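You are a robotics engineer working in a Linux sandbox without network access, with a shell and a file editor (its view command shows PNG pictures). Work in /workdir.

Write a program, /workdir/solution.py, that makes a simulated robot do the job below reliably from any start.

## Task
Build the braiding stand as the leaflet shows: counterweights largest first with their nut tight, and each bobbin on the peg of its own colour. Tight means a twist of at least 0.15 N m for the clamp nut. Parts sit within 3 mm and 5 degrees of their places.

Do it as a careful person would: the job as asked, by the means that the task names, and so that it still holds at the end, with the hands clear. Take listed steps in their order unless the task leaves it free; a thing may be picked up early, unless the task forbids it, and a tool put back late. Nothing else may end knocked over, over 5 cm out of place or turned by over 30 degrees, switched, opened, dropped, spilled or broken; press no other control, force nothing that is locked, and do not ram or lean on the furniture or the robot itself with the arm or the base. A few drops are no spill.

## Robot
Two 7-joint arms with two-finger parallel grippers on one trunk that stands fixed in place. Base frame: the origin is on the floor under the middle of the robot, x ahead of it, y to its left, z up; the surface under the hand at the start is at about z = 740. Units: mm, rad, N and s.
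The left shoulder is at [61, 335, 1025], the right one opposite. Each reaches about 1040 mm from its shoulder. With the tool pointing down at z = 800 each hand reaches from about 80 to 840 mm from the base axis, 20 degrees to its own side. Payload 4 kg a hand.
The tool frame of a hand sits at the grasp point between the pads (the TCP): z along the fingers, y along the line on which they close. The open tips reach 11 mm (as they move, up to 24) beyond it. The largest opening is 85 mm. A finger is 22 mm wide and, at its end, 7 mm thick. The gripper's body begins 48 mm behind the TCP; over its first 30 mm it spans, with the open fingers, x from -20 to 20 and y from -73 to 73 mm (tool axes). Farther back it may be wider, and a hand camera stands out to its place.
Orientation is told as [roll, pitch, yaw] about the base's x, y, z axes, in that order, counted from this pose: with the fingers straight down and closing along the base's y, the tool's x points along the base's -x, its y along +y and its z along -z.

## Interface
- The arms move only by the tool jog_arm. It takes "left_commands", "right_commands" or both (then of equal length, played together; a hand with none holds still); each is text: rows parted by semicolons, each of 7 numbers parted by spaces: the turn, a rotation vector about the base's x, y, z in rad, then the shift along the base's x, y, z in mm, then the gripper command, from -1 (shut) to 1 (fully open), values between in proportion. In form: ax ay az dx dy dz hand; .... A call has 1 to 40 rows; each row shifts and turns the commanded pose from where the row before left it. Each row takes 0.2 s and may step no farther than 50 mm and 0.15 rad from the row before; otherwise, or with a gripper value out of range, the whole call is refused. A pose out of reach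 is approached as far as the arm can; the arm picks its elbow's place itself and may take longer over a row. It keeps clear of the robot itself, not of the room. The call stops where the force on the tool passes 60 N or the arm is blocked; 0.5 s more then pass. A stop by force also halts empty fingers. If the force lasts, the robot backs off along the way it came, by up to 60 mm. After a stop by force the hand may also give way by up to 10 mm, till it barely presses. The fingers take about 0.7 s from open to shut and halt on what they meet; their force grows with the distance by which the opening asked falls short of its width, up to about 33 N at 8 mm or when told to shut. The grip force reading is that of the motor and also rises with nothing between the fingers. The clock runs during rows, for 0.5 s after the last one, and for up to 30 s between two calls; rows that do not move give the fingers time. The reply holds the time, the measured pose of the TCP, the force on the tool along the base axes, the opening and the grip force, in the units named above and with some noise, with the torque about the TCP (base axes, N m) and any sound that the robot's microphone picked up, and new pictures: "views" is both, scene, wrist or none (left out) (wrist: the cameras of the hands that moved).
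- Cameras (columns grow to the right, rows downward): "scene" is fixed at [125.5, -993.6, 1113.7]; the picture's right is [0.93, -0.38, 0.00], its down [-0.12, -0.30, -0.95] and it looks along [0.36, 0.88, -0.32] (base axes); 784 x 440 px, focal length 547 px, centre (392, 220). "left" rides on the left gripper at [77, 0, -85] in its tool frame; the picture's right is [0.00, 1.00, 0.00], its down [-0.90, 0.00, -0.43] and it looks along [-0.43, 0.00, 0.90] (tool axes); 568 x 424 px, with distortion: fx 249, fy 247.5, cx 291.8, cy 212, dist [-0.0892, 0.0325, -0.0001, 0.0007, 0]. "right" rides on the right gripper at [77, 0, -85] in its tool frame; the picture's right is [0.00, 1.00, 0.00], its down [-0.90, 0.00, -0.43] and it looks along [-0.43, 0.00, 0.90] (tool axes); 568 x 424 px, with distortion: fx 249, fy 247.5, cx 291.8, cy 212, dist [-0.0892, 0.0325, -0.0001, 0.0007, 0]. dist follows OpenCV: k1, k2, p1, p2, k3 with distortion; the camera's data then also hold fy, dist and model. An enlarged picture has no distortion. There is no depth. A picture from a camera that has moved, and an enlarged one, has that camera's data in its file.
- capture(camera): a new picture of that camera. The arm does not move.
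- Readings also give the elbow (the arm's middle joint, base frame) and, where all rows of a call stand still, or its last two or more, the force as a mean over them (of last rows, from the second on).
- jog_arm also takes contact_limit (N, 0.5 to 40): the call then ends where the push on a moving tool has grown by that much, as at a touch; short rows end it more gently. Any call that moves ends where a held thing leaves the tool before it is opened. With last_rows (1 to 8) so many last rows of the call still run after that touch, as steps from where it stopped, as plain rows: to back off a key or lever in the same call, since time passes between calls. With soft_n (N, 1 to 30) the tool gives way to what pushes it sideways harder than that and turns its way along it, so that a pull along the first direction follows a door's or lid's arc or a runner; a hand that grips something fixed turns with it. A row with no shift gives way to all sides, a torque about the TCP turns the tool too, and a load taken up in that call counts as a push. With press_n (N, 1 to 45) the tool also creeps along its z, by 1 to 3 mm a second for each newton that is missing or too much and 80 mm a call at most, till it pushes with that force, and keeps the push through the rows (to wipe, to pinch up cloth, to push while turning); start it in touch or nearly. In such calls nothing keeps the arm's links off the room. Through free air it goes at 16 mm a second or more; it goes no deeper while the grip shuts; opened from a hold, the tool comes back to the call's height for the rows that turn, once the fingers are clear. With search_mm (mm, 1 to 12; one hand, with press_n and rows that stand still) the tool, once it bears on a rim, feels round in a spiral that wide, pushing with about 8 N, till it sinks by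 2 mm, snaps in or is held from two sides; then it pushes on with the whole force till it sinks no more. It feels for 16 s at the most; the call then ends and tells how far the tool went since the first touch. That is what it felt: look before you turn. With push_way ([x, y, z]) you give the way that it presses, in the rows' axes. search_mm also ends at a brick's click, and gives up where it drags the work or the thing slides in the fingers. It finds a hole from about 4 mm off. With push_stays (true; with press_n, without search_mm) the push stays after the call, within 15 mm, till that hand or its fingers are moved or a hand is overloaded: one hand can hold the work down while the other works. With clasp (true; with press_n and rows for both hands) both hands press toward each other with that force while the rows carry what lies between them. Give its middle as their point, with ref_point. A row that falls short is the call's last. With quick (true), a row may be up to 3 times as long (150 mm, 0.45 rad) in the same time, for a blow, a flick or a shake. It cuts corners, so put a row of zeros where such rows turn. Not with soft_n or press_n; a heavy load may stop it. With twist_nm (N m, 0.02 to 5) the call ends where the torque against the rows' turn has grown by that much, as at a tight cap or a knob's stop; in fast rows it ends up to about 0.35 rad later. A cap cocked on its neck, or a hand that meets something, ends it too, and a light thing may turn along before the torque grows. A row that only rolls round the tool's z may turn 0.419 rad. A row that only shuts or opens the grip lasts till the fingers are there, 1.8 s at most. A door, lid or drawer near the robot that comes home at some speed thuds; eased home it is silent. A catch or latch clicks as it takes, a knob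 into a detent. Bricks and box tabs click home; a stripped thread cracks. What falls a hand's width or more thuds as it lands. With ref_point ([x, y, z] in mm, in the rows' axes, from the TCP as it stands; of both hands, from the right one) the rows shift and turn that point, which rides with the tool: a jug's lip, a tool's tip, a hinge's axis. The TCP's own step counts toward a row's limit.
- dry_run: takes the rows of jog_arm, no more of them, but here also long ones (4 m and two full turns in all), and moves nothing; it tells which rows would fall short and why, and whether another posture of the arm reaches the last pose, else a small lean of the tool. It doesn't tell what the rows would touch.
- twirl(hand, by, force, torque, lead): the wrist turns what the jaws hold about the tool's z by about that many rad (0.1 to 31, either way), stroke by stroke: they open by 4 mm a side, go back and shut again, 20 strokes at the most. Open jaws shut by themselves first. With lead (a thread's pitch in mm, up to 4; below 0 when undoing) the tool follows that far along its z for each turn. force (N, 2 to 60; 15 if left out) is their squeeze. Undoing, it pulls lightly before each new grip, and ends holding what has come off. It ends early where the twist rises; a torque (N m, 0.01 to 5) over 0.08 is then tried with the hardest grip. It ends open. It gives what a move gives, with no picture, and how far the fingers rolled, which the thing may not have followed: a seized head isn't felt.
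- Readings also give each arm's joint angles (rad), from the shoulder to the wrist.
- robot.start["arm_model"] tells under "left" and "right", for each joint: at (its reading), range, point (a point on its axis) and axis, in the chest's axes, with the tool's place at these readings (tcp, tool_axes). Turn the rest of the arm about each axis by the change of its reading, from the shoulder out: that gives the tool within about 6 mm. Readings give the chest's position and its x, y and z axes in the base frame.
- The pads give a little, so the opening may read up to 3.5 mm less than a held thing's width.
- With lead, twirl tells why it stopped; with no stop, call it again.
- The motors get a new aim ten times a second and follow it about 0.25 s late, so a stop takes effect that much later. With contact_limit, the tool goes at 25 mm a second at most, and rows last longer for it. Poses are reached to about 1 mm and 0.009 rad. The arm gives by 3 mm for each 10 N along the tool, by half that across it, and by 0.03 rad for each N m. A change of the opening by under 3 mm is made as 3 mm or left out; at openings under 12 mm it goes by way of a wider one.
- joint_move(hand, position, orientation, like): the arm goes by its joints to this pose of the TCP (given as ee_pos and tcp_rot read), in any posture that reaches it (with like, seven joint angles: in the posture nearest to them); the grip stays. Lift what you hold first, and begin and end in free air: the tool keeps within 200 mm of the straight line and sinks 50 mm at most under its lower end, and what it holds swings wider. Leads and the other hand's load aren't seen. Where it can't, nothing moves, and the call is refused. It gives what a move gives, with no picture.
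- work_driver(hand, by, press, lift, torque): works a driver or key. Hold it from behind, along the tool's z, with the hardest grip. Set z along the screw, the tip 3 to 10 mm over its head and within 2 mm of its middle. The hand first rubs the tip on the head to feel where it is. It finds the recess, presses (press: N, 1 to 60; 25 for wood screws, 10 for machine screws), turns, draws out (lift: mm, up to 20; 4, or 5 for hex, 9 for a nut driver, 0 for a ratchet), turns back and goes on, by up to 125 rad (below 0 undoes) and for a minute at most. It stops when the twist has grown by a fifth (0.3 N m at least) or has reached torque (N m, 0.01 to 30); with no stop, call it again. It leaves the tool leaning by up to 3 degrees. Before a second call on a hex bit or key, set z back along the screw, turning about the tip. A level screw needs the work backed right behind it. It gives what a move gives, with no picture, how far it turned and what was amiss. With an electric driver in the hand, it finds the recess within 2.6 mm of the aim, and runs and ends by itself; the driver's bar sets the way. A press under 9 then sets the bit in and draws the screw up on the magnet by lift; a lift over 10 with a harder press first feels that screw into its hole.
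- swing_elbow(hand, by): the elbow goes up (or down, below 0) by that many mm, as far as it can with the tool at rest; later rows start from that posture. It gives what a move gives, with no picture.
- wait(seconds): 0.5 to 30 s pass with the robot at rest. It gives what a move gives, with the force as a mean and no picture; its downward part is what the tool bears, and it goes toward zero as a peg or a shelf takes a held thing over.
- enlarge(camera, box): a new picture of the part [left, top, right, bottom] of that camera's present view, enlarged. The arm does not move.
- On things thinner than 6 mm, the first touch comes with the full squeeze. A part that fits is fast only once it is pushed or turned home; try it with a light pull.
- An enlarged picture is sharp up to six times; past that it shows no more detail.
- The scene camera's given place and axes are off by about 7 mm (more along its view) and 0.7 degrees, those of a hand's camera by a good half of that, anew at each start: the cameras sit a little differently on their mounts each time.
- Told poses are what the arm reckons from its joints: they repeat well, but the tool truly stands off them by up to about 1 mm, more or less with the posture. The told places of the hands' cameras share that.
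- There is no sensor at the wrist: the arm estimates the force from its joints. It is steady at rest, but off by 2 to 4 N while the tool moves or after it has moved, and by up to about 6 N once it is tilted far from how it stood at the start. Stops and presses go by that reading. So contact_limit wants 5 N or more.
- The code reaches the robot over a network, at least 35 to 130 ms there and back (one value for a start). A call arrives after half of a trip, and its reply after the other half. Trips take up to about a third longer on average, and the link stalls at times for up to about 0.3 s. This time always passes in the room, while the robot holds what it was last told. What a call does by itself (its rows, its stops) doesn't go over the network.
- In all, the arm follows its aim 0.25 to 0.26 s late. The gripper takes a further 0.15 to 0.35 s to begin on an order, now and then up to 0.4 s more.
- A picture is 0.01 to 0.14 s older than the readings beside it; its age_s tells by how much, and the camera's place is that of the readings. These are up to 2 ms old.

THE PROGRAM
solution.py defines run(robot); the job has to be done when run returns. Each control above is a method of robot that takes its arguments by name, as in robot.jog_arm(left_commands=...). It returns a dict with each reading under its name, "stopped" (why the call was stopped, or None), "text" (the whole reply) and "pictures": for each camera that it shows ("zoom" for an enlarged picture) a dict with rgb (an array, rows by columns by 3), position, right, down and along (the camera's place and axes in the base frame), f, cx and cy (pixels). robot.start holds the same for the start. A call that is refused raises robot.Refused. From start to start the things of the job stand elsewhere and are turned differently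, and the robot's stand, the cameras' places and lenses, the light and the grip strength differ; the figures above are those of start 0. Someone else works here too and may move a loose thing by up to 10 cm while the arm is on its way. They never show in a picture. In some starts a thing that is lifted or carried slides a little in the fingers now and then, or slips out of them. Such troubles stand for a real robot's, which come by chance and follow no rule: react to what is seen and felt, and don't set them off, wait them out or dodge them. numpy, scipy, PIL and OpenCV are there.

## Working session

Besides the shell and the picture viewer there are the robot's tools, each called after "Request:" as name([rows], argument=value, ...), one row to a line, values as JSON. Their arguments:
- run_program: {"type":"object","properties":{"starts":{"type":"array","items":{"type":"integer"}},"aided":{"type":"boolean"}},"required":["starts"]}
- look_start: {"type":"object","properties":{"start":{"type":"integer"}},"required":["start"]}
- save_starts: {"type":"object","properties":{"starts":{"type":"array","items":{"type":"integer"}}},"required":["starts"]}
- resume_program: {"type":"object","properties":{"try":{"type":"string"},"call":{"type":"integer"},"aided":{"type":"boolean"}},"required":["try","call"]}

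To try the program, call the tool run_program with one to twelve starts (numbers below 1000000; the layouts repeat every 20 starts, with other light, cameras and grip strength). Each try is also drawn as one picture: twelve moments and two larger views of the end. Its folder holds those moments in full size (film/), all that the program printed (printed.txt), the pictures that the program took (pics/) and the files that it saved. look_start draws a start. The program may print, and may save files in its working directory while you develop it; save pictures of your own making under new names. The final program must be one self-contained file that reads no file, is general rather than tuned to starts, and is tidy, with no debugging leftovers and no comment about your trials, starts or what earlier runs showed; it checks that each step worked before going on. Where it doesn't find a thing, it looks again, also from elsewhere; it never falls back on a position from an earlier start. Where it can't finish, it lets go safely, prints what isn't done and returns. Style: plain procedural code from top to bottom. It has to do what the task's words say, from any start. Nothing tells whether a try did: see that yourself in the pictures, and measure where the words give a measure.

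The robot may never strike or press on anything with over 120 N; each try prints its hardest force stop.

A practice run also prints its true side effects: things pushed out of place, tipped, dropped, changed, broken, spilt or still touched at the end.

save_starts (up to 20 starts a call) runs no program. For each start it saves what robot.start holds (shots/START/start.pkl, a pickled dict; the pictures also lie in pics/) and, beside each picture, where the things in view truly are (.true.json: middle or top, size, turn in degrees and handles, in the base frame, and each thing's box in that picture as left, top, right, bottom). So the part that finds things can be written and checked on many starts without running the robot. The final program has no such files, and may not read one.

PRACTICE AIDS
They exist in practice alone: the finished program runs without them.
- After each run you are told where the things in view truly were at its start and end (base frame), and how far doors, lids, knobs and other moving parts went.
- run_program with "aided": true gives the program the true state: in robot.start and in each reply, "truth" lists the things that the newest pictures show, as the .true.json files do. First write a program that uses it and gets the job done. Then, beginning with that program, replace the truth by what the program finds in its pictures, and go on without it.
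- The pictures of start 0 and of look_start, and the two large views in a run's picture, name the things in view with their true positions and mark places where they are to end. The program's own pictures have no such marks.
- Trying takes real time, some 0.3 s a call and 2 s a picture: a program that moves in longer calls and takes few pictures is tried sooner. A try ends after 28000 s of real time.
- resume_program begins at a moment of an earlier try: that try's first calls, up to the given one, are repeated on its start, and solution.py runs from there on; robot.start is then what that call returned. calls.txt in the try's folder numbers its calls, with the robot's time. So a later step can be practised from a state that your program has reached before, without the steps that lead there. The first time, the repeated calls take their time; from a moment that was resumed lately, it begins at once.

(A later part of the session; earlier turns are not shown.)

View /tmp/m0.png

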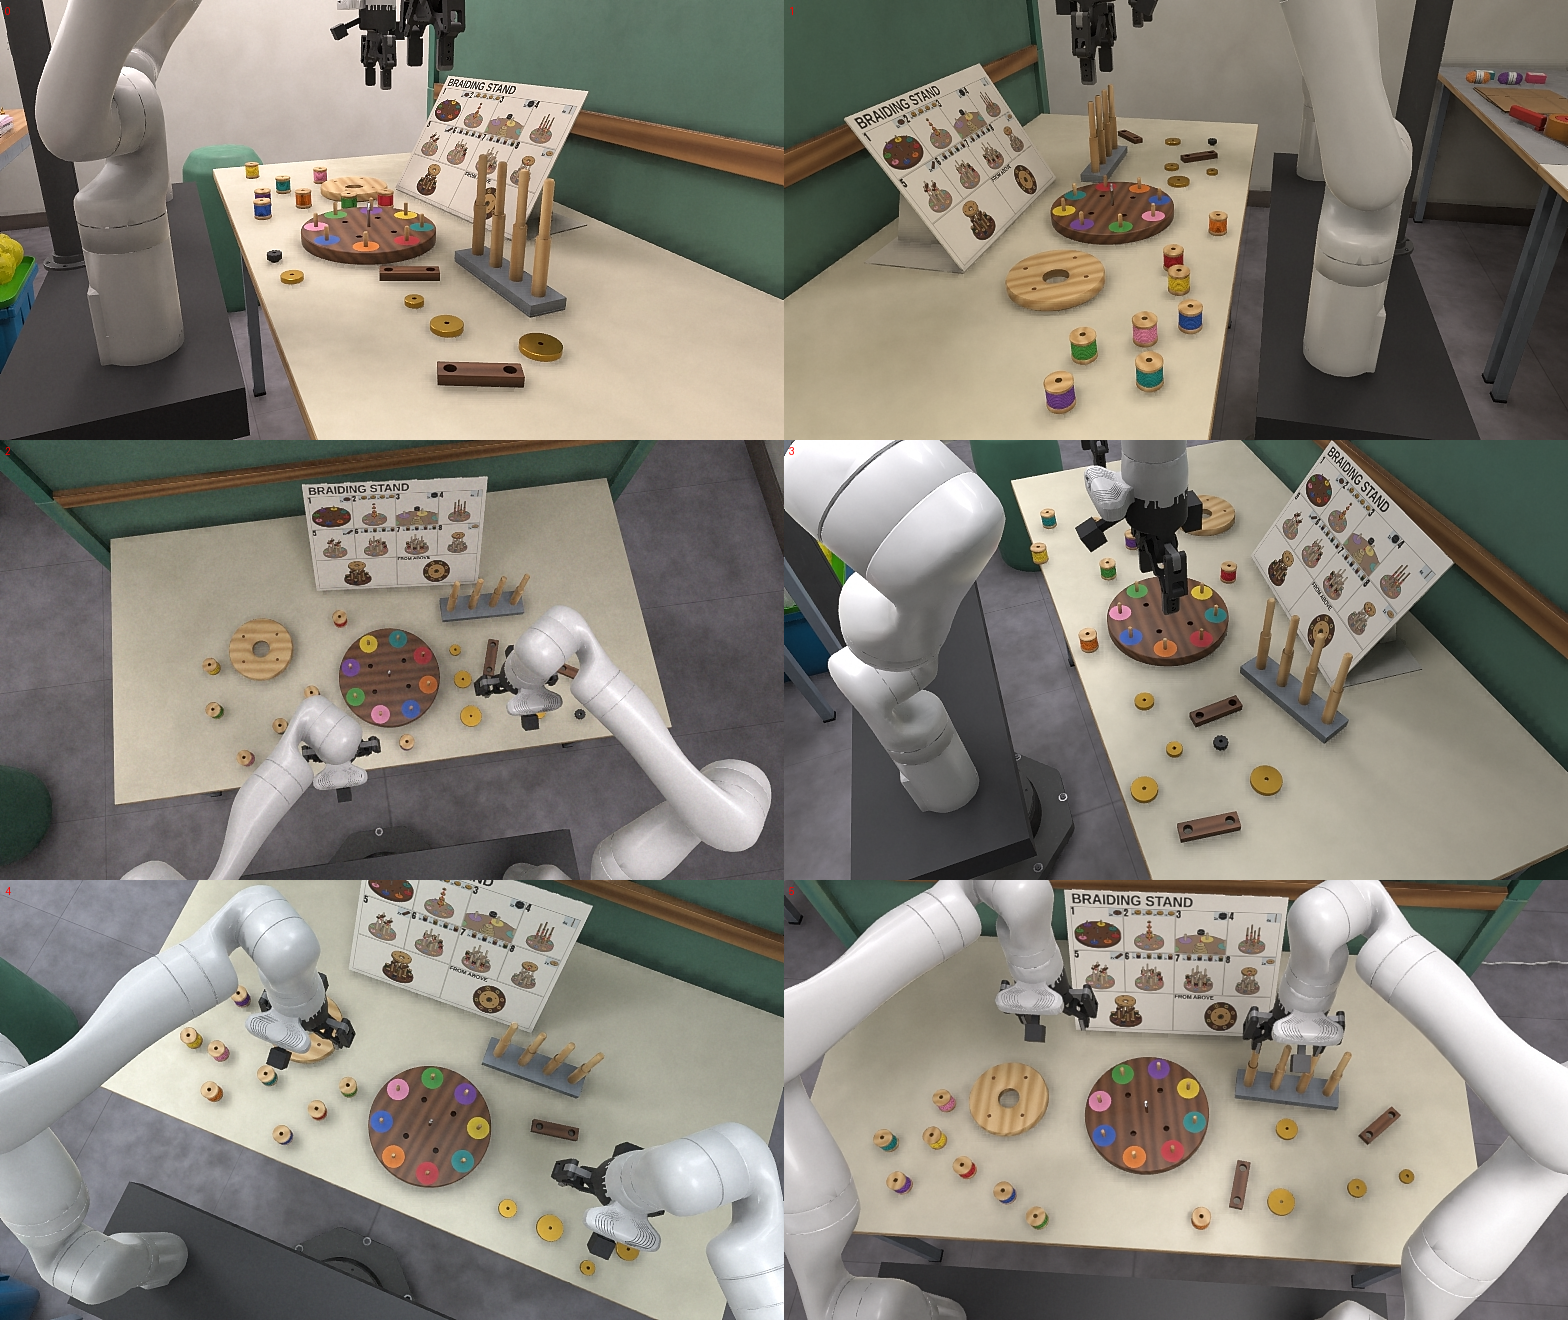

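View /tmp/m1.png

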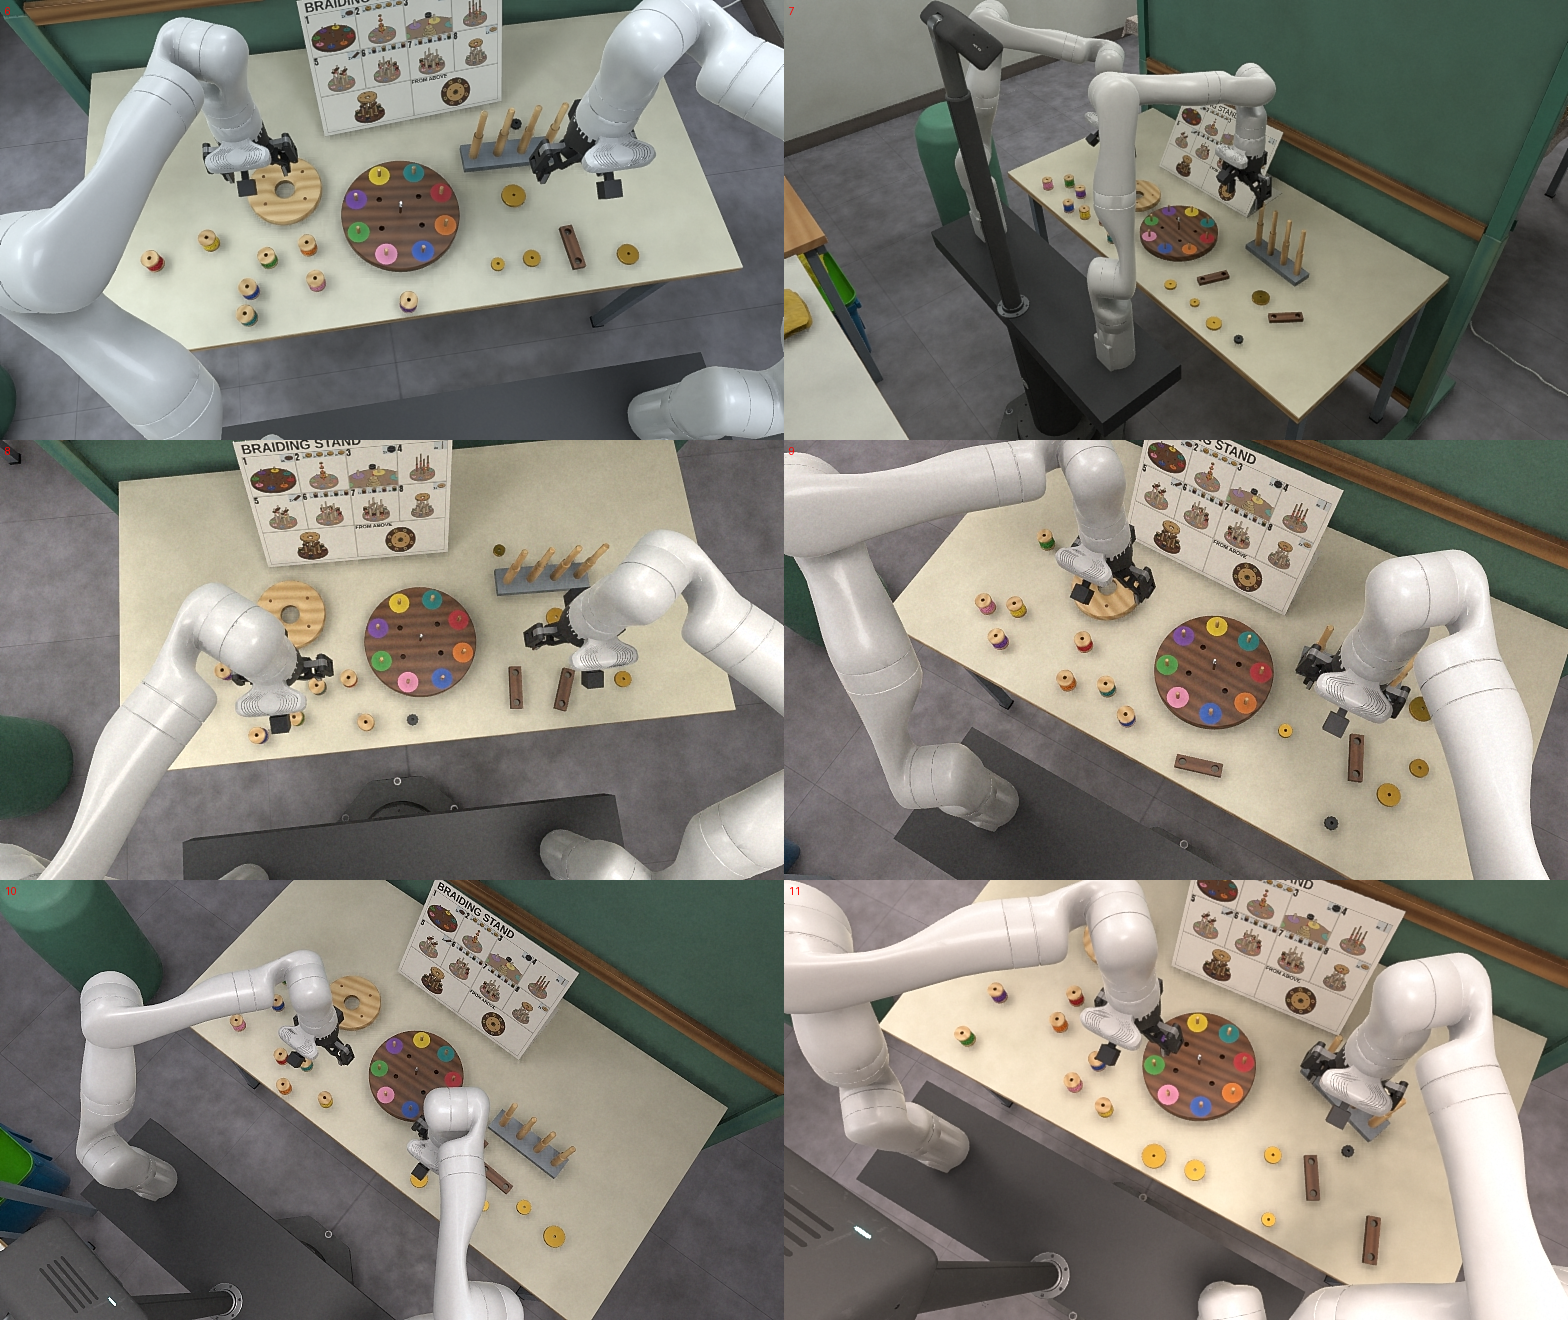

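View /tmp/m2.png

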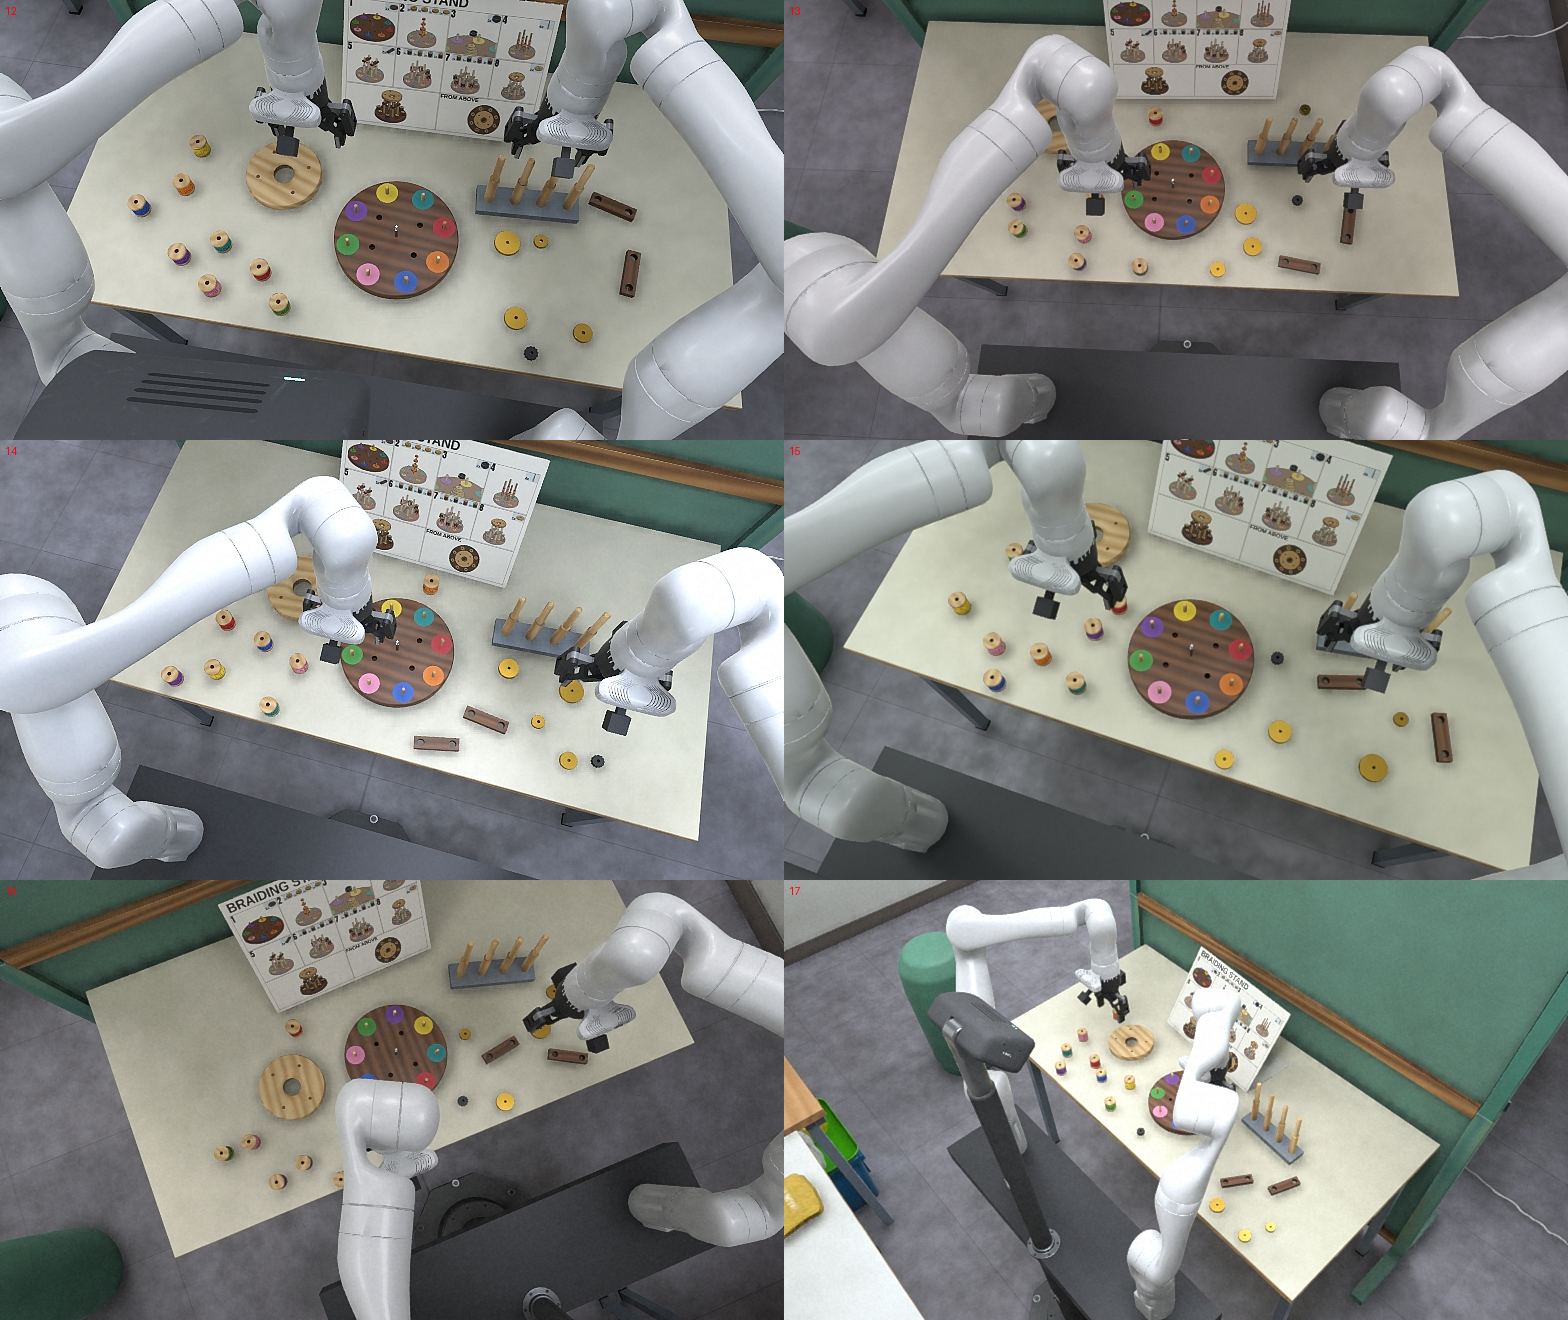

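```bash
cd /workdir; cat > solution.py <<'E'
import numpy as np
def run(robot):
    for box in ([280,0,400,70],[390,0,510,70],[280,50,400,120],[390,50,510,120],[300,100,420,160],[400,100,520,160],[270,0,520,160]):
        r=robot.enlarge(camera='scene',box=box)
    # tilt left hand so that the camera looks at the leaflet
    r=robot.jog_arm(left_commands=';'.join(['0 -0.1 0 5 -14 -8 1']*8),views='wrist')
    print(r['text'])
    r=robot.jog_arm(left_commands=';'.join(['0 0 0 10 0 -5 1']*4),views='wrist')
    print(r['text'])
    for box in ([100,20,290,160],[280,20,470,160],[100,130,290,270],[280,130,470,270]):
        r=robot.enlarge(camera='left',box=box)
E
```

```text
(no output)
```

Request:
run_program(starts=[5], aided=true)

```text
start 5: the program ran to its end; ended at 6 s after 13 calls; force stops 0; side effects: none; picture: runs/003_start5/film.png
truly, at the start (base frame, mm): round stand base middle [483.0, -4.0, 776.0], turned -167.0 degrees; largest counterweight middle [319.0, -274.0, 744.0], turned -121.0 degrees; large counterweight middle [470.0, -287.0, 744.0], turned -58.0 degrees; small counterweight middle [356.0, -421.0, 744.0], turned -175.0 degrees; smallest counterweight middle [385.0, -520.0, 744.0], turned 24.0 degrees; stand leg middle [562.0, -207.0, 835.0], turned -94.0 degrees; stand leg middle [558.0, -260.0, 835.0], turned -94.0 degrees; stand leg middle [554.0, -314.0, 835.0], turned -94.0 degrees; stand leg middle [550.0, -368.0, 835.0], turned -94.0 degrees; leg rail middle [489.0, -474.0, 747.0], turned -137.0 degrees; leg rail middle [348.0, -194.0, 747.0], turned -99.0 degrees; weighted bobbin middle [346.0, 339.0, 759.0], turned -72.0 degrees; weighted bobbin middle [391.0, 504.0, 759.0], turned 146.0 degrees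; weighted bobbin middle [403.0, 410.0, 759.0], turned 47.0 degrees; weighted bobbin middle [308.0, 457.0, 759.0], turned -131.0 degrees; weighted bobbin middle [257.0, 184.0, 759.0], turned -178.0 degrees
truly, at the end (base frame, mm): round stand base middle [483.0, -4.0, 776.0], turned -167.0 degrees; largest counterweight middle [319.0, -274.0, 744.0], turned -121.0 degrees; large counterweight middle [470.0, -287.0, 744.0], turned -58.0 degrees; small counterweight middle [356.0, -421.0, 744.0], turned -175.0 degrees; smallest counterweight middle [385.0, -520.0, 744.0], turned 24.0 degrees; stand leg middle [562.0, -207.0, 835.0], turned -94.0 degrees; stand leg middle [558.0, -260.0, 835.0], turned -94.0 degrees; stand leg middle [554.0, -314.0, 835.0], turned -94.0 degrees; stand leg middle [550.0, -368.0, 835.0], turned -94.0 degrees; leg rail middle [489.0, -474.0, 747.0], turned -137.0 degrees; leg rail middle [348.0, -194.0, 747.0], turned -99.0 degrees; weighted bobbin middle [346.0, 339.0, 759.0], turned -72.0 degrees; weighted bobbin middle [403.0, 410.0, 759.0], turned 47.0 degrees; weighted bobbin middle [257.0, 184.0, 759.0], turned -178.0 degrees; weighted bobbin middle [301.0, 252.0, 759.0], turned 141.0 degrees; weighted bobbin middle [275.0, -122.0, 759.0], turned -105.0 degrees
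t: 3.5
left_ee_pos: [564.9, 26.9, 964.2]
left_tcp_rot: [0.004, -0.801, -0.004]
left_wrist_force: [-1.1, 0.8, 2.6]
left_ft_torque: [-0.3, 0.11, -0.14]
left_finger_gap: 85.0
left_grasp_force: 0.1
left_joint angles: [0.752, 0.473, -0.091, 1.874, 1.321, 0.616, 1.251]
left_elbow: [203.0, 203.0, 1400.0]
right_ee_pos: [489.7, -235.7, 1047.9]
right_tcp_rot: [0.002, 0.0, -0.002]
right_wrist_force: [0.1, 0.3, 0.1]
right_ft_torque: [-0.04, 0.0, 0.03]
right_finger_gap: 85.0
right_grasp_force: 0.0
right_joint angles: [-0.469, 0.553, -1.152, 1.44, 0.503, 1.468, 2.466]
right_elbow: [248.0, -436.0, 1385.9]
left joints allow a turn about the tool's z of: [1.745, -6.283]
chest position: [-0.1, -0.0, 1024.8]
chest axes: [[1.0, 0.0, 0.0], [0.0, 1.0, 0.0], [0.0, 0.0, 1.0]]
t: 5.0
left_ee_pos: [605.6, 27.9, 944.4]
left_tcp_rot: [0.004, -0.801, -0.004]
left_wrist_force: [-2.0, 1.4, 1.6]
left_ft_torque: [-0.44, -0.23, -0.03]
left_finger_gap: 85.0
left_grasp_force: 0.0
left_joint angles: [0.705, 0.557, -0.066, 1.801, 1.36, 0.562, 1.258]
left_elbow: [233.1, 190.0, 1381.9]
right_ee_pos: [489.7, -235.5, 1048.0]
right_tcp_rot: [0.002, -0.002, -0.002]
right_wrist_force: [0.1, 0.2, 0.0]
right_ft_torque: [-0.04, 0.01, 0.04]
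right_finger_gap: 85.0
right_grasp_force: 0.1
right_joint angles: [-0.469, 0.553, -1.152, 1.44, 0.503, 1.468, 2.466]
right_elbow: [248.0, -436.0, 1385.9]
left joints allow a turn about the tool's z of: [1.745, -6.283]
chest position: [-0.1, -0.0, 1024.8]
chest axes: [[1.0, 0.0, 0.0], [0.0, 1.0, 0.0], [0.0, 0.0, 1.0]]
```

```bash
cd /workdir; ls runs/003_start5/pics; cat > /tmp/tile.py <<'E'
import sys
from PIL import Image, ImageDraw
out=sys.argv[1]; cols=int(sys.argv[2]); fs=sys.argv[3:]
ims=[Image.open(f).convert('RGB') for f in fs]
w=max(i.width for i in ims); h=max(i.height for i in ims)
rows=(len(ims)+cols-1)//cols
M=Image.new('RGB',(w*cols,h*rows))
for k,(im,f) in enumerate(zip(ims,fs)):
    ImageDraw.Draw(im).text((3,3),f.split('/')[-1],fill=(255,0,0))
    M.paste(im,((k%cols)*w,(k//cols)*h))
M.save(out)
E
cp /tmp/tile.py /workdir/tile.py; cd runs/003_start5/pics; python3 /tmp/tile.py /tmp/a.png 2 00[1-6]_zoom.png;  python3 /tmp/tile.py /tmp/b.png 2 00[89]_left.png 01*_zoom.png
```

```text
000_left.json
000_left.png
000_right.json
000_right.png
000_scene.json
000_scene.png
001_zoom.json
001_zoom.png
002_zoom.json
002_zoom.png
003_zoom.json
003_zoom.png
004_zoom.json
004_zoom.png
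005_zoom.json
005_zoom.png
006_zoom.json
006_zoom.png
007_zoom.json
007_zoom.png
008_left.json
008_left.png
009_left.json
009_left.png
010_zoom.json
010_zoom.png
012_zoom.json
012_zoom.png
013_zoom.json
013_zoom.png
014_zoom.json
014_zoom.png
```

View /tmp/a.png

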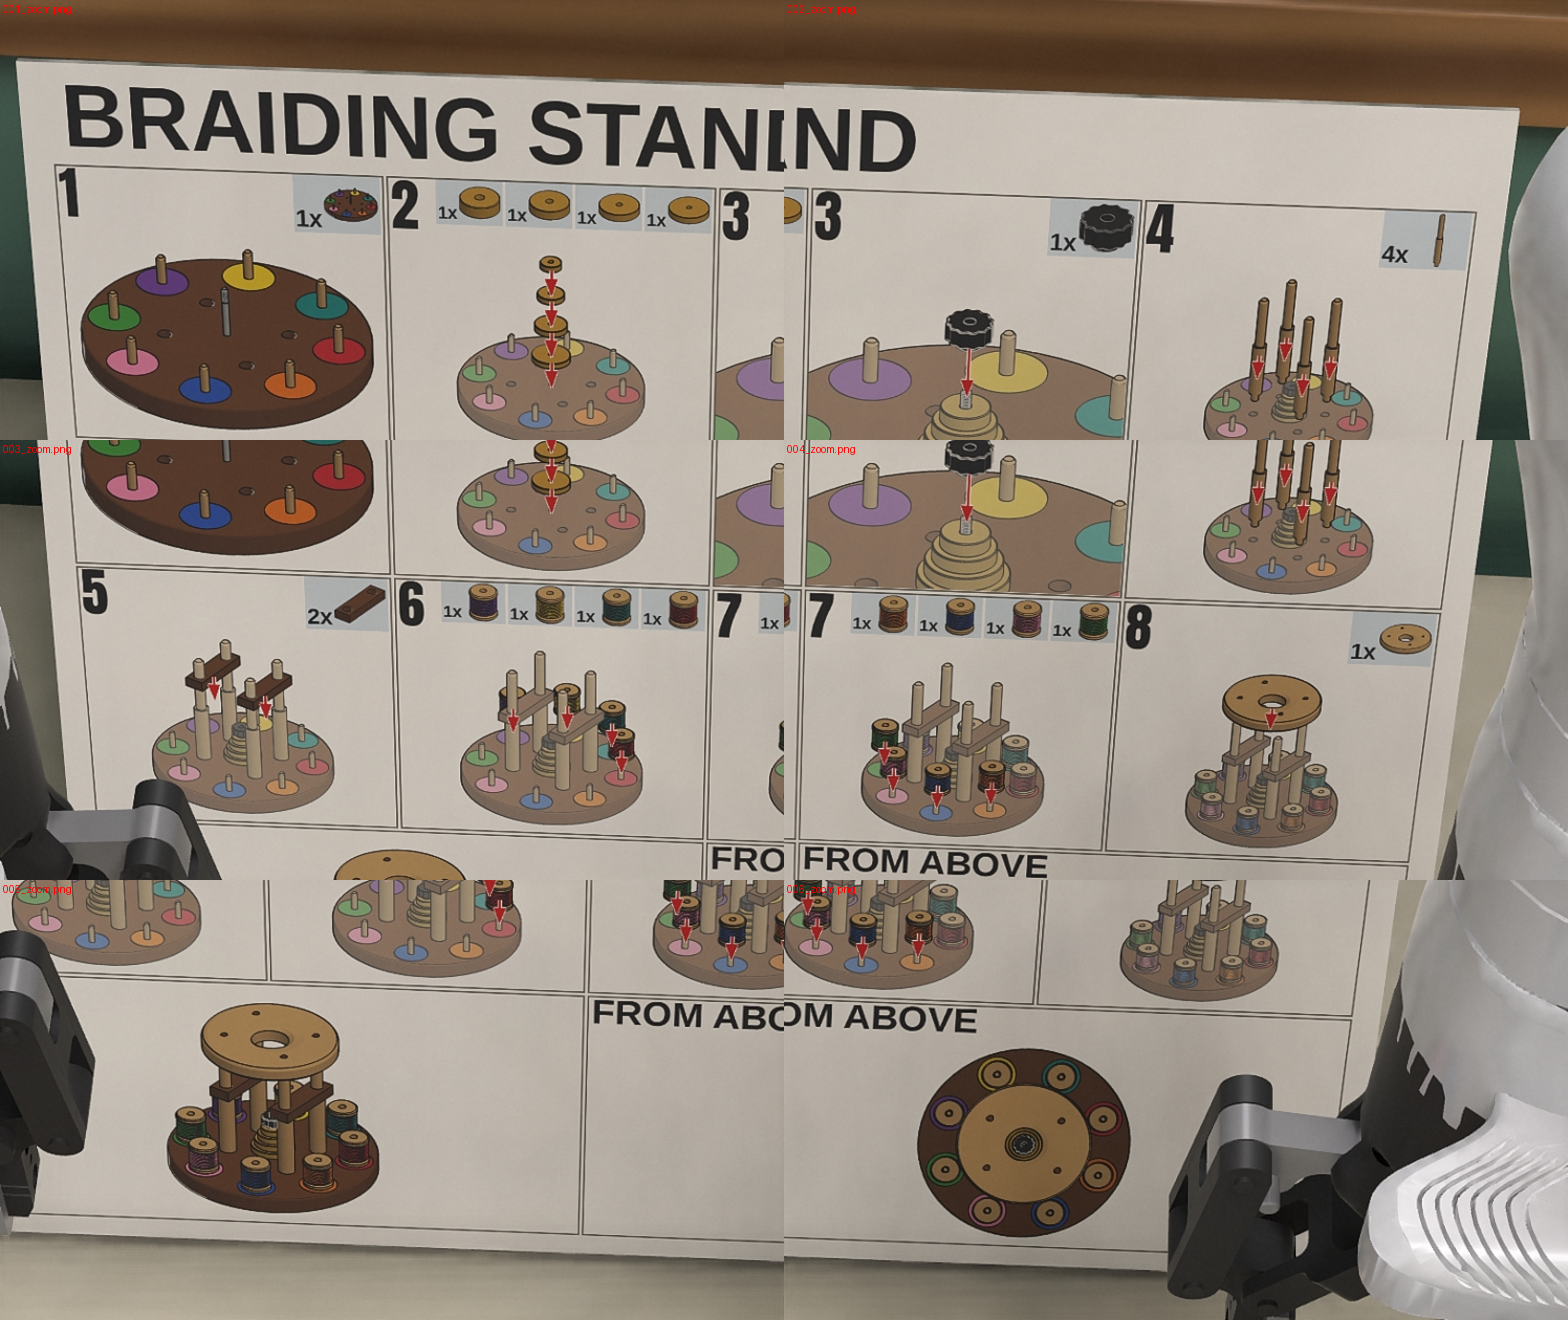

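View /tmp/b.png

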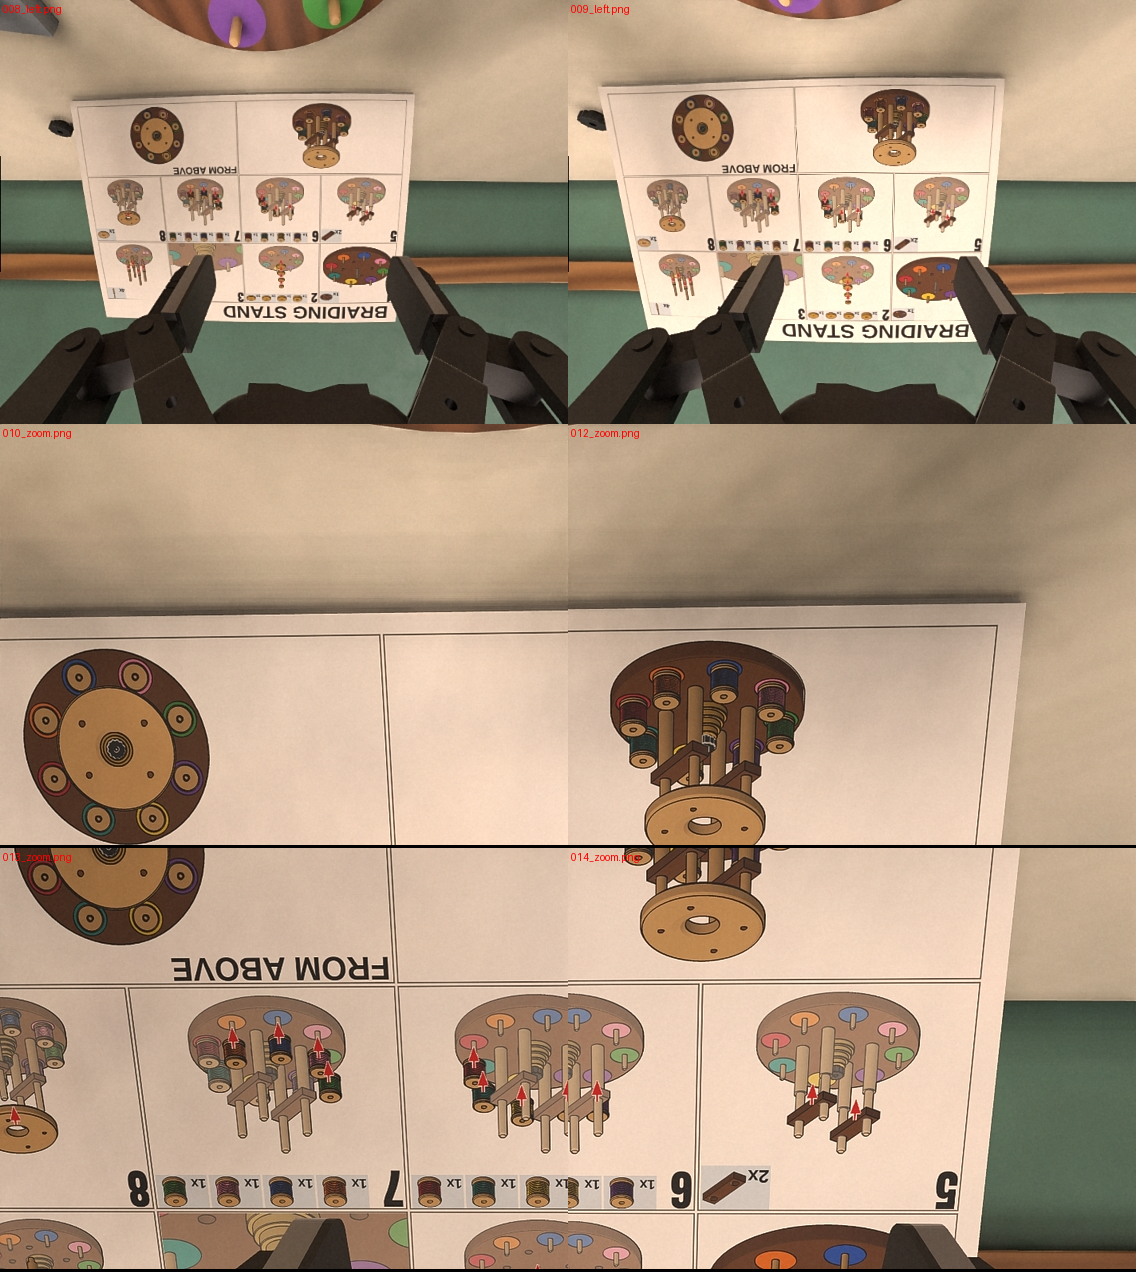

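```bash
cd /workdir; mkdir -p dev; cat > dev/lib0.py <<'E'
import numpy as np, pickle
from scipy.spatial.transform import Rotation as Rot
R0=np.diag([-1.,1,-1])
S={}
def upd(r):
    S['r']=r
    return r
def pose(h):
    r=S['r']
    return np.array(r[h+'_ee_pos'],float), Rot.from_euler('xyz',r[h+'_tcp_rot']).as_matrix()@R0
def ori(yaw,tilt=0):
    return Rot.from_euler('z',yaw,degrees=True).as_matrix()@Rot.from_euler('y',tilt,degrees=True).as_matrix()@R0
def gcmd(g): return float(np.clip(g/42.5-1,-1,1))
def go(robot,h,p,R=None,gap=85,step=45,**kw):
    p0,Ra=pose(h)
    if R is None: R=Ra
    rv=Rot.from_matrix(R@Ra.T).as_rotvec(); d=np.array(p,float)-p0
    n=int(max(1,np.ceil(np.linalg.norm(d)/step),np.ceil(np.linalg.norm(rv)/0.14)))
    row=' '.join(f'{v:.5f}' for v in [*(rv/n),*(d/n),gcmd(gap)])
    while n>0:
        k=min(n,40); n-=k
        r=upd(robot.jog_arm(**{h+'_commands':';'.join([row]*k)},**kw))
        if r['stopped']: print('STOP',r['stopped']); break
    print(h,'->',np.round(p,1),r[h+'_ee_pos'],r[h+'_tcp_rot'],r[h+'_joint angles'],r[h+'_wrist_force'],r[h+'_finger_gap'])
    return r
def proj(c,P):
    d=np.atleast_2d(P)-np.array(c['position'])
    x=d@np.array(c['right']);y=d@np.array(c['down']);z=d@np.array(c['along'])
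    x=x/z;y=y/z
    if c.get('dist') is not None:
        k1,k2,p1,p2,k3=c['dist'];r2=x*x+y*y;k=1+k1*r2+k2*r2**2+k3*r2**3
        x,y=x*k+2*p1*x*y+p2*(r2+2*x*x),y*k+p1*(r2+2*y*y)+2*p2*x*y
    return np.stack([c['cx']+c['f']*x,c['cy']+c.get('fy',c['f'])*y],1)
def look(robot,h,P,dist,yaw,tilt,rad):
    R=ori(yaw,tilt)
    al=R@np.array([-0.3,0,0.954])
    cam=np.array(P,float)-al*dist
    go(robot,h,cam-R@np.array([77,0,-85.]),R)
    r=robot.capture(camera=h); c=r['pictures'][h]
    u,v=proj(c,P)[0]; w=c['f']*rad/dist
    r=robot.enlarge(camera=h,box=[int(max(0,u-w*1.34)),int(max(0,v-w)),int(min(568,u+w*1.34)),int(min(424,v+w))])
    for t in r.get('truth',[]):
        k=(t['name'],tuple(t['centre']))
        if k not in S: S[k]=1; print(t)
    return r
E
cat dev/lib0.py > solution.py; cat >> solution.py <<'E'
def run(robot):
    upd(robot.start)
    robot.enlarge(camera='scene',box=[320,0,500,100])
    go(robot,'left',[400,350,1050])
    look(robot,'left',[500,200,755],300,0,0,100)
    look(robot,'left',[354,286,778],170,0,0,30)
    look(robot,'left',[500,200,755],240,0,-25,80)
    go(robot,'left',[400,350,1050],ori(0))
    look(robot,'left',[306,458,760],200,0,30,30)
    go(robot,'left',[350,450,1100],ori(0))
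    look(robot,'right',[440,-85,760],320,0,17,135)
    look(robot,'right',[440,-85,785],220,0,-30,40)
    look(robot,'right',[290,-130,750],200,0,0,60)
    look(robot,'right',[442,-269,754],220,0,17,55)
    go(robot,'right',[400,-350,1000],ori(0))
    look(robot,'right',[570,-340,835],330,0,-50,110)
    look(robot,'right',[570,-369,910],250,0,-50,30)
    go(robot,'right',[400,-350,1000],ori(0))
    look(robot,'right',[570,-340,925],220,0,0,100)
E
```

```text
(no output)
```

Request:
run_program(starts=[0], aided=true)

```text
start 0: the program ran to its end; ended at 33 s after 39 calls; force stops 0; side effects: none; picture: runs/004_start0/film.png
truly, at the start (base frame, mm): round stand base middle [440.0, -85.0, 776.0], turned -90.0 degrees; largest counterweight middle [507.0, -518.0, 744.0], turned 157.0 degrees; large counterweight middle [424.0, -431.0, 744.0], turned 141.0 degrees; small counterweight middle [269.0, -208.0, 744.0], turned 11.0 degrees; smallest counterweight middle [413.0, -353.0, 744.0], turned 20.0 degrees; stand leg middle [569.0, -261.0, 835.0], turned -89.0 degrees; stand leg middle [570.0, -315.0, 835.0], turned -89.0 degrees; stand leg middle [571.0, -369.0, 835.0], turned -89.0 degrees; stand leg middle [571.0, -423.0, 835.0], turned -89.0 degrees; leg rail middle [442.0, -269.0, 747.0], turned -112.0 degrees; leg rail middle [408.0, -543.0, 747.0], turned 66.0 degrees; weighted bobbin middle [539.0, 84.0, 759.0], turned -15.0 degrees; weighted bobbin middle [354.0, 286.0, 759.0], turned -175.0 degrees; weighted bobbin middle [306.0, 458.0, 759.0], turned -111.0 degrees; weighted bobbin middle [290.0, 191.0, 759.0], turned 125.0 degrees; weighted bobbin middle [458.0, 93.0, 759.0], turned 58.0 degrees
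truly, at the end (base frame, mm): round stand base middle [440.0, -85.0, 776.0], turned -90.0 degrees; largest counterweight middle [507.0, -518.0, 744.0], turned 157.0 degrees; large counterweight middle [424.0, -431.0, 744.0], turned 141.0 degrees; small counterweight middle [269.0, -208.0, 744.0], turned 11.0 degrees; smallest counterweight middle [413.0, -353.0, 744.0], turned 20.0 degrees; stand leg middle [569.0, -261.0, 835.0], turned -89.0 degrees; stand leg middle [570.0, -315.0, 835.0], turned -89.0 degrees; stand leg middle [571.0, -369.0, 835.0], turned -89.0 degrees; stand leg middle [571.0, -423.0, 835.0], turned -89.0 degrees; leg rail middle [442.0, -269.0, 747.0], turned -112.0 degrees; leg rail middle [408.0, -543.0, 747.0], turned 66.0 degrees; weighted bobbin middle [539.0, 84.0, 759.0], turned -15.0 degrees; weighted bobbin middle [354.0, 286.0, 759.0], turned -175.0 degrees; weighted bobbin middle [306.0, 458.0, 759.0], turned -111.0 degrees; weighted bobbin middle [290.0, 191.0, 759.0], turned 125.0 degrees; weighted bobbin middle [458.0, 93.0, 759.0], turned 58.0 degrees
e': 'weighted bobbin', 'centre': [306.0, 458.0, 759.0], 'size': [36.0, 36.0, 38.0], 'yaw': -111.0, 'tilt': 0, 'foot_top_z': [740.0, 778.0]}
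{'name': 'weighted bobbin', 'centre': [290.0, 191.0, 759.0], 'size': [36.0, 36.0, 38.0], 'yaw': 125.0, 'tilt': 0, 'foot_top_z': [740.0, 778.0]}
{'name': 'weighted bobbin', 'centre': [458.0, 93.0, 759.0], 'size': [36.0, 36.0, 38.0], 'yaw': 58.0, 'tilt': 0, 'foot_top_z': [740.0, 778.0]}
left -> [380.  286.  855.2] [379.4, 284.3, 853.9] [0.0, 0.0, 0.0] [-0.429, 0.459, -0.745, 2.166, 0.49, 0.691, 2.487] [0.6, 0.3, 1.1] 85.1
left -> [443.7 200.  887.6] [443.8, 200.5, 888.1] [0.002, -0.436, 0.002] [0.304, 0.278, -0.202, 2.283, 0.937, 0.319, 1.791] [0.1, 0.7, 0.8] 85.1
left -> [ 400  350 1050] [400.2, 349.4, 1050.0] [-0.005, -0.007, -0.01] [-0.883, 0.173, -0.949, 1.735, 0.141, 1.302, 3.054] [0.1, -1.5, -0.8] 85.1
left -> [373.6 458.  843.1] [373.8, 458.4, 842.7] [0.0, 0.531, 0.005] [-0.702, 0.857, -0.721, 1.667, 0.539, 1.405, 2.899] [-1.2, -0.6, 0.7] 85.1
left -> [ 350  450 1100] [349.3, 449.5, 1100.0] [0.009, -0.003, 0.0] [-1.649, 0.379, -1.705, 1.66, 0.384, 1.534, 3.061] [0.2, -0.2, -0.6] 85.1
right -> [486.2 -85.  976.2] [486.1, -84.7, 976.0] [-0.005, 0.298, -0.005] [-0.005, 0.939, -1.14, 1.105, 0.583, 1.714, 2.182] [-1.3, -1.4, -0.8] 85.1
right -> [387.1 -85.  898.6] [386.9, -85.8, 898.8] [0.002, -0.525, 0.002] [0.354, 0.405, -0.764, 2.232, 1.262, 0.764, 1.073] [-1.8, 0.7, -0.5] 85.1
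right -> [ 307.  -130.   855.8] [307.7, -129.3, 856.2] [0.002, -0.004, 0.002] [-0.079, 0.569, -1.047, 2.173, 0.716, 0.796, 1.707] [1.6, -0.1, -0.7] 85.1
right -> [ 489.  -269.   870.2] [488.0, -270.0, 869.1] [0.002, 0.302, 0.002] [-0.408, 0.942, -1.016, 1.48, 0.628, 1.419, 2.457] [1.4, -0.2, -0.4] 85.1
right -> [ 400 -350 1000] [399.9, -350.1, 1000.3] [-0.002, -0.009, -0.002] [-1.079, 0.447, -1.408, 1.852, 0.473, 1.241, 2.667] [-0.6, -0.3, -1.1] 85.1
right -> [ 379.8 -340.   965.9] [385.1, -342.3, 973.6] [0.002, -0.655, -0.003] [-2.168, 0.321, -2.257, 2.529, 1.086, 0.298, 2.136] [-0.6, 0.3, -0.6] 85.1
right -> [ 453.7 -369.  1010.2] [454.0, -368.0, 1010.4] [-0.005, -0.876, 0.003] [-2.916, 0.117, -2.604, 2.515, 1.037, -0.227, 2.367] [-1.3, 2.2, -1.1] 85.1
right -> [ 400 -350 1000] [400.0, -350.9, 999.2] [0.0, 0.002, 0.0] [-1.065, 0.438, -1.379, 1.847, 0.457, 1.241, 2.688] [1.1, 0.2, -2.1] 85.1
right -> [ 581.  -340.  1049.9] [581.5, -339.7, 1050.1] [0.0, 0.005, -0.001] [-0.508, 0.737, -1.098, 1.119, 0.641, 1.623, 2.717] [0.0, -1.3, -1.2] 85.1
```

```bash
cd /workdir/runs/004_start0; grep name printed.txt | cut -c1-200; ls pics/*.png | tr '\n' ' '; python3 /tmp/tile.py /tmp/a.png 3 $(ls pics/*zoom.png | tail -n +2)
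```

```text
{'name': 'round stand base', 'centre': [440.0, -85.0, 776.0], 'size': [250.0, 250.0, 72.0], 'yaw': -90.0, 'tilt': 0, 'foot_top_z': [740.0, 811.0]}
{'name': 'largest counterweight', 'centre': [507.0, -518.0, 744.0], 'size': [52.0, 52.0, 9.0], 'yaw': 157.0, 'tilt': 0, 'foot_top_z': [740.0, 749.0]}
{'name': 'large counterweight', 'centre': [424.0, -431.0, 744.0], 'size': [44.0, 44.0, 9.0], 'yaw': 141.0, 'tilt': 0, 'foot_top_z': [740.0, 749.0]}
{'name': 'small counterweight', 'centre': [269.0, -208.0, 744.0], 'size': [36.0, 36.0, 9.0], 'yaw': 11.0, 'tilt': 0, 'foot_top_z': [740.0, 749.0]}
{'name': 'smallest counterweight', 'centre': [413.0, -353.0, 744.0], 'size': [28.0, 28.0, 9.0], 'yaw': 20.0, 'tilt': 0, 'foot_top_z': [740.0, 749.0]}
{'name': 'stand leg', 'centre': [569.0, -261.0, 835.0], 'size': [20.0, 20.0, 180.0], 'yaw': -89.0, 'tilt': 0, 'foot_top_z': [745.0, 925.0]}
{'name': 'stand leg', 'centre': [570.0, -315.0, 835.0], 'size': [20.0, 20.0, 180.0], 'yaw': -89.0, 'tilt': 0, 'foot_top_z': [745.0, 925.0]}
{'name': 'stand leg', 'centre': [571.0, -369.0, 835.0], 'size': [20.0, 20.0, 180.0], 'yaw': -89.0, 'tilt': 0, 'foot_top_z': [745.0, 925.0]}
{'name': 'stand leg', 'centre': [571.0, -423.0, 835.0], 'size': [20.0, 20.0, 180.0], 'yaw': -89.0, 'tilt': 0, 'foot_top_z': [745.0, 925.0]}
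{'name': 'leg rail', 'centre': [442.0, -269.0, 747.0], 'size': [26.0, 94.0, 14.0], 'yaw': -112.0, 'tilt': 0, 'foot_top_z': [740.0, 754.0]}
{'name': 'leg rail', 'centre': [408.0, -543.0, 747.0], 'size': [26.0, 94.0, 14.0], 'yaw': 66.0, 'tilt': 0, 'foot_top_z': [740.0, 754.0]}
{'name': 'weighted bobbin', 'centre': [539.0, 84.0, 759.0], 'size': [36.0, 36.0, 38.0], 'yaw': -15.0, 'tilt': 0, 'foot_top_z': [740.0, 778.0]}
{'name': 'weighted bobbin', 'centre': [354.0, 286.0, 759.0], 'size': [36.0, 36.0, 38.0], 'yaw': -175.0, 'tilt': 0, 'foot_top_z': [740.0, 778.0]}
{'name': 'weighted bobbin', 'centre': [306.0, 458.0, 759.0], 'size': [36.0, 36.0, 38.0], 'yaw': -111.0, 'tilt': 0, 'foot_top_z': [740.0, 778.0]}
{'name': 'weighted bobbin', 'centre': [290.0, 191.0, 759.0], 'size': [36.0, 36.0, 38.0], 'yaw': 125.0, 'tilt': 0, 'foot_top_z': [740.0, 778.0]}
{'name': 'weighted bobbin', 'centre': [458.0, 93.0, 759.0], 'size': [36.0, 36.0, 38.0], 'yaw': 58.0, 'tilt': 0, 'foot_top_z': [740.0, 778.0]}
pics/000_left.png pics/000_right.png pics/000_scene.png pics/001_zoom.png pics/004_left.png pics/005_zoom.png pics/008_left.png pics/009_zoom.png pics/011_left.png pics/012_zoom.png pics/016_left.png pics/017_zoom.png pics/020_right.png pics/021_zoom.png pics/024_right.png pics/025_zoom.png pics/027_right.png pics/028_zoom.png pics/030_right.png pics/031_zoom.png pics/035_right.png pics/036_zoom.png pics/038_right.png pics/039_zoom.png pics/043_right.png pics/044_zoom.png 
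```

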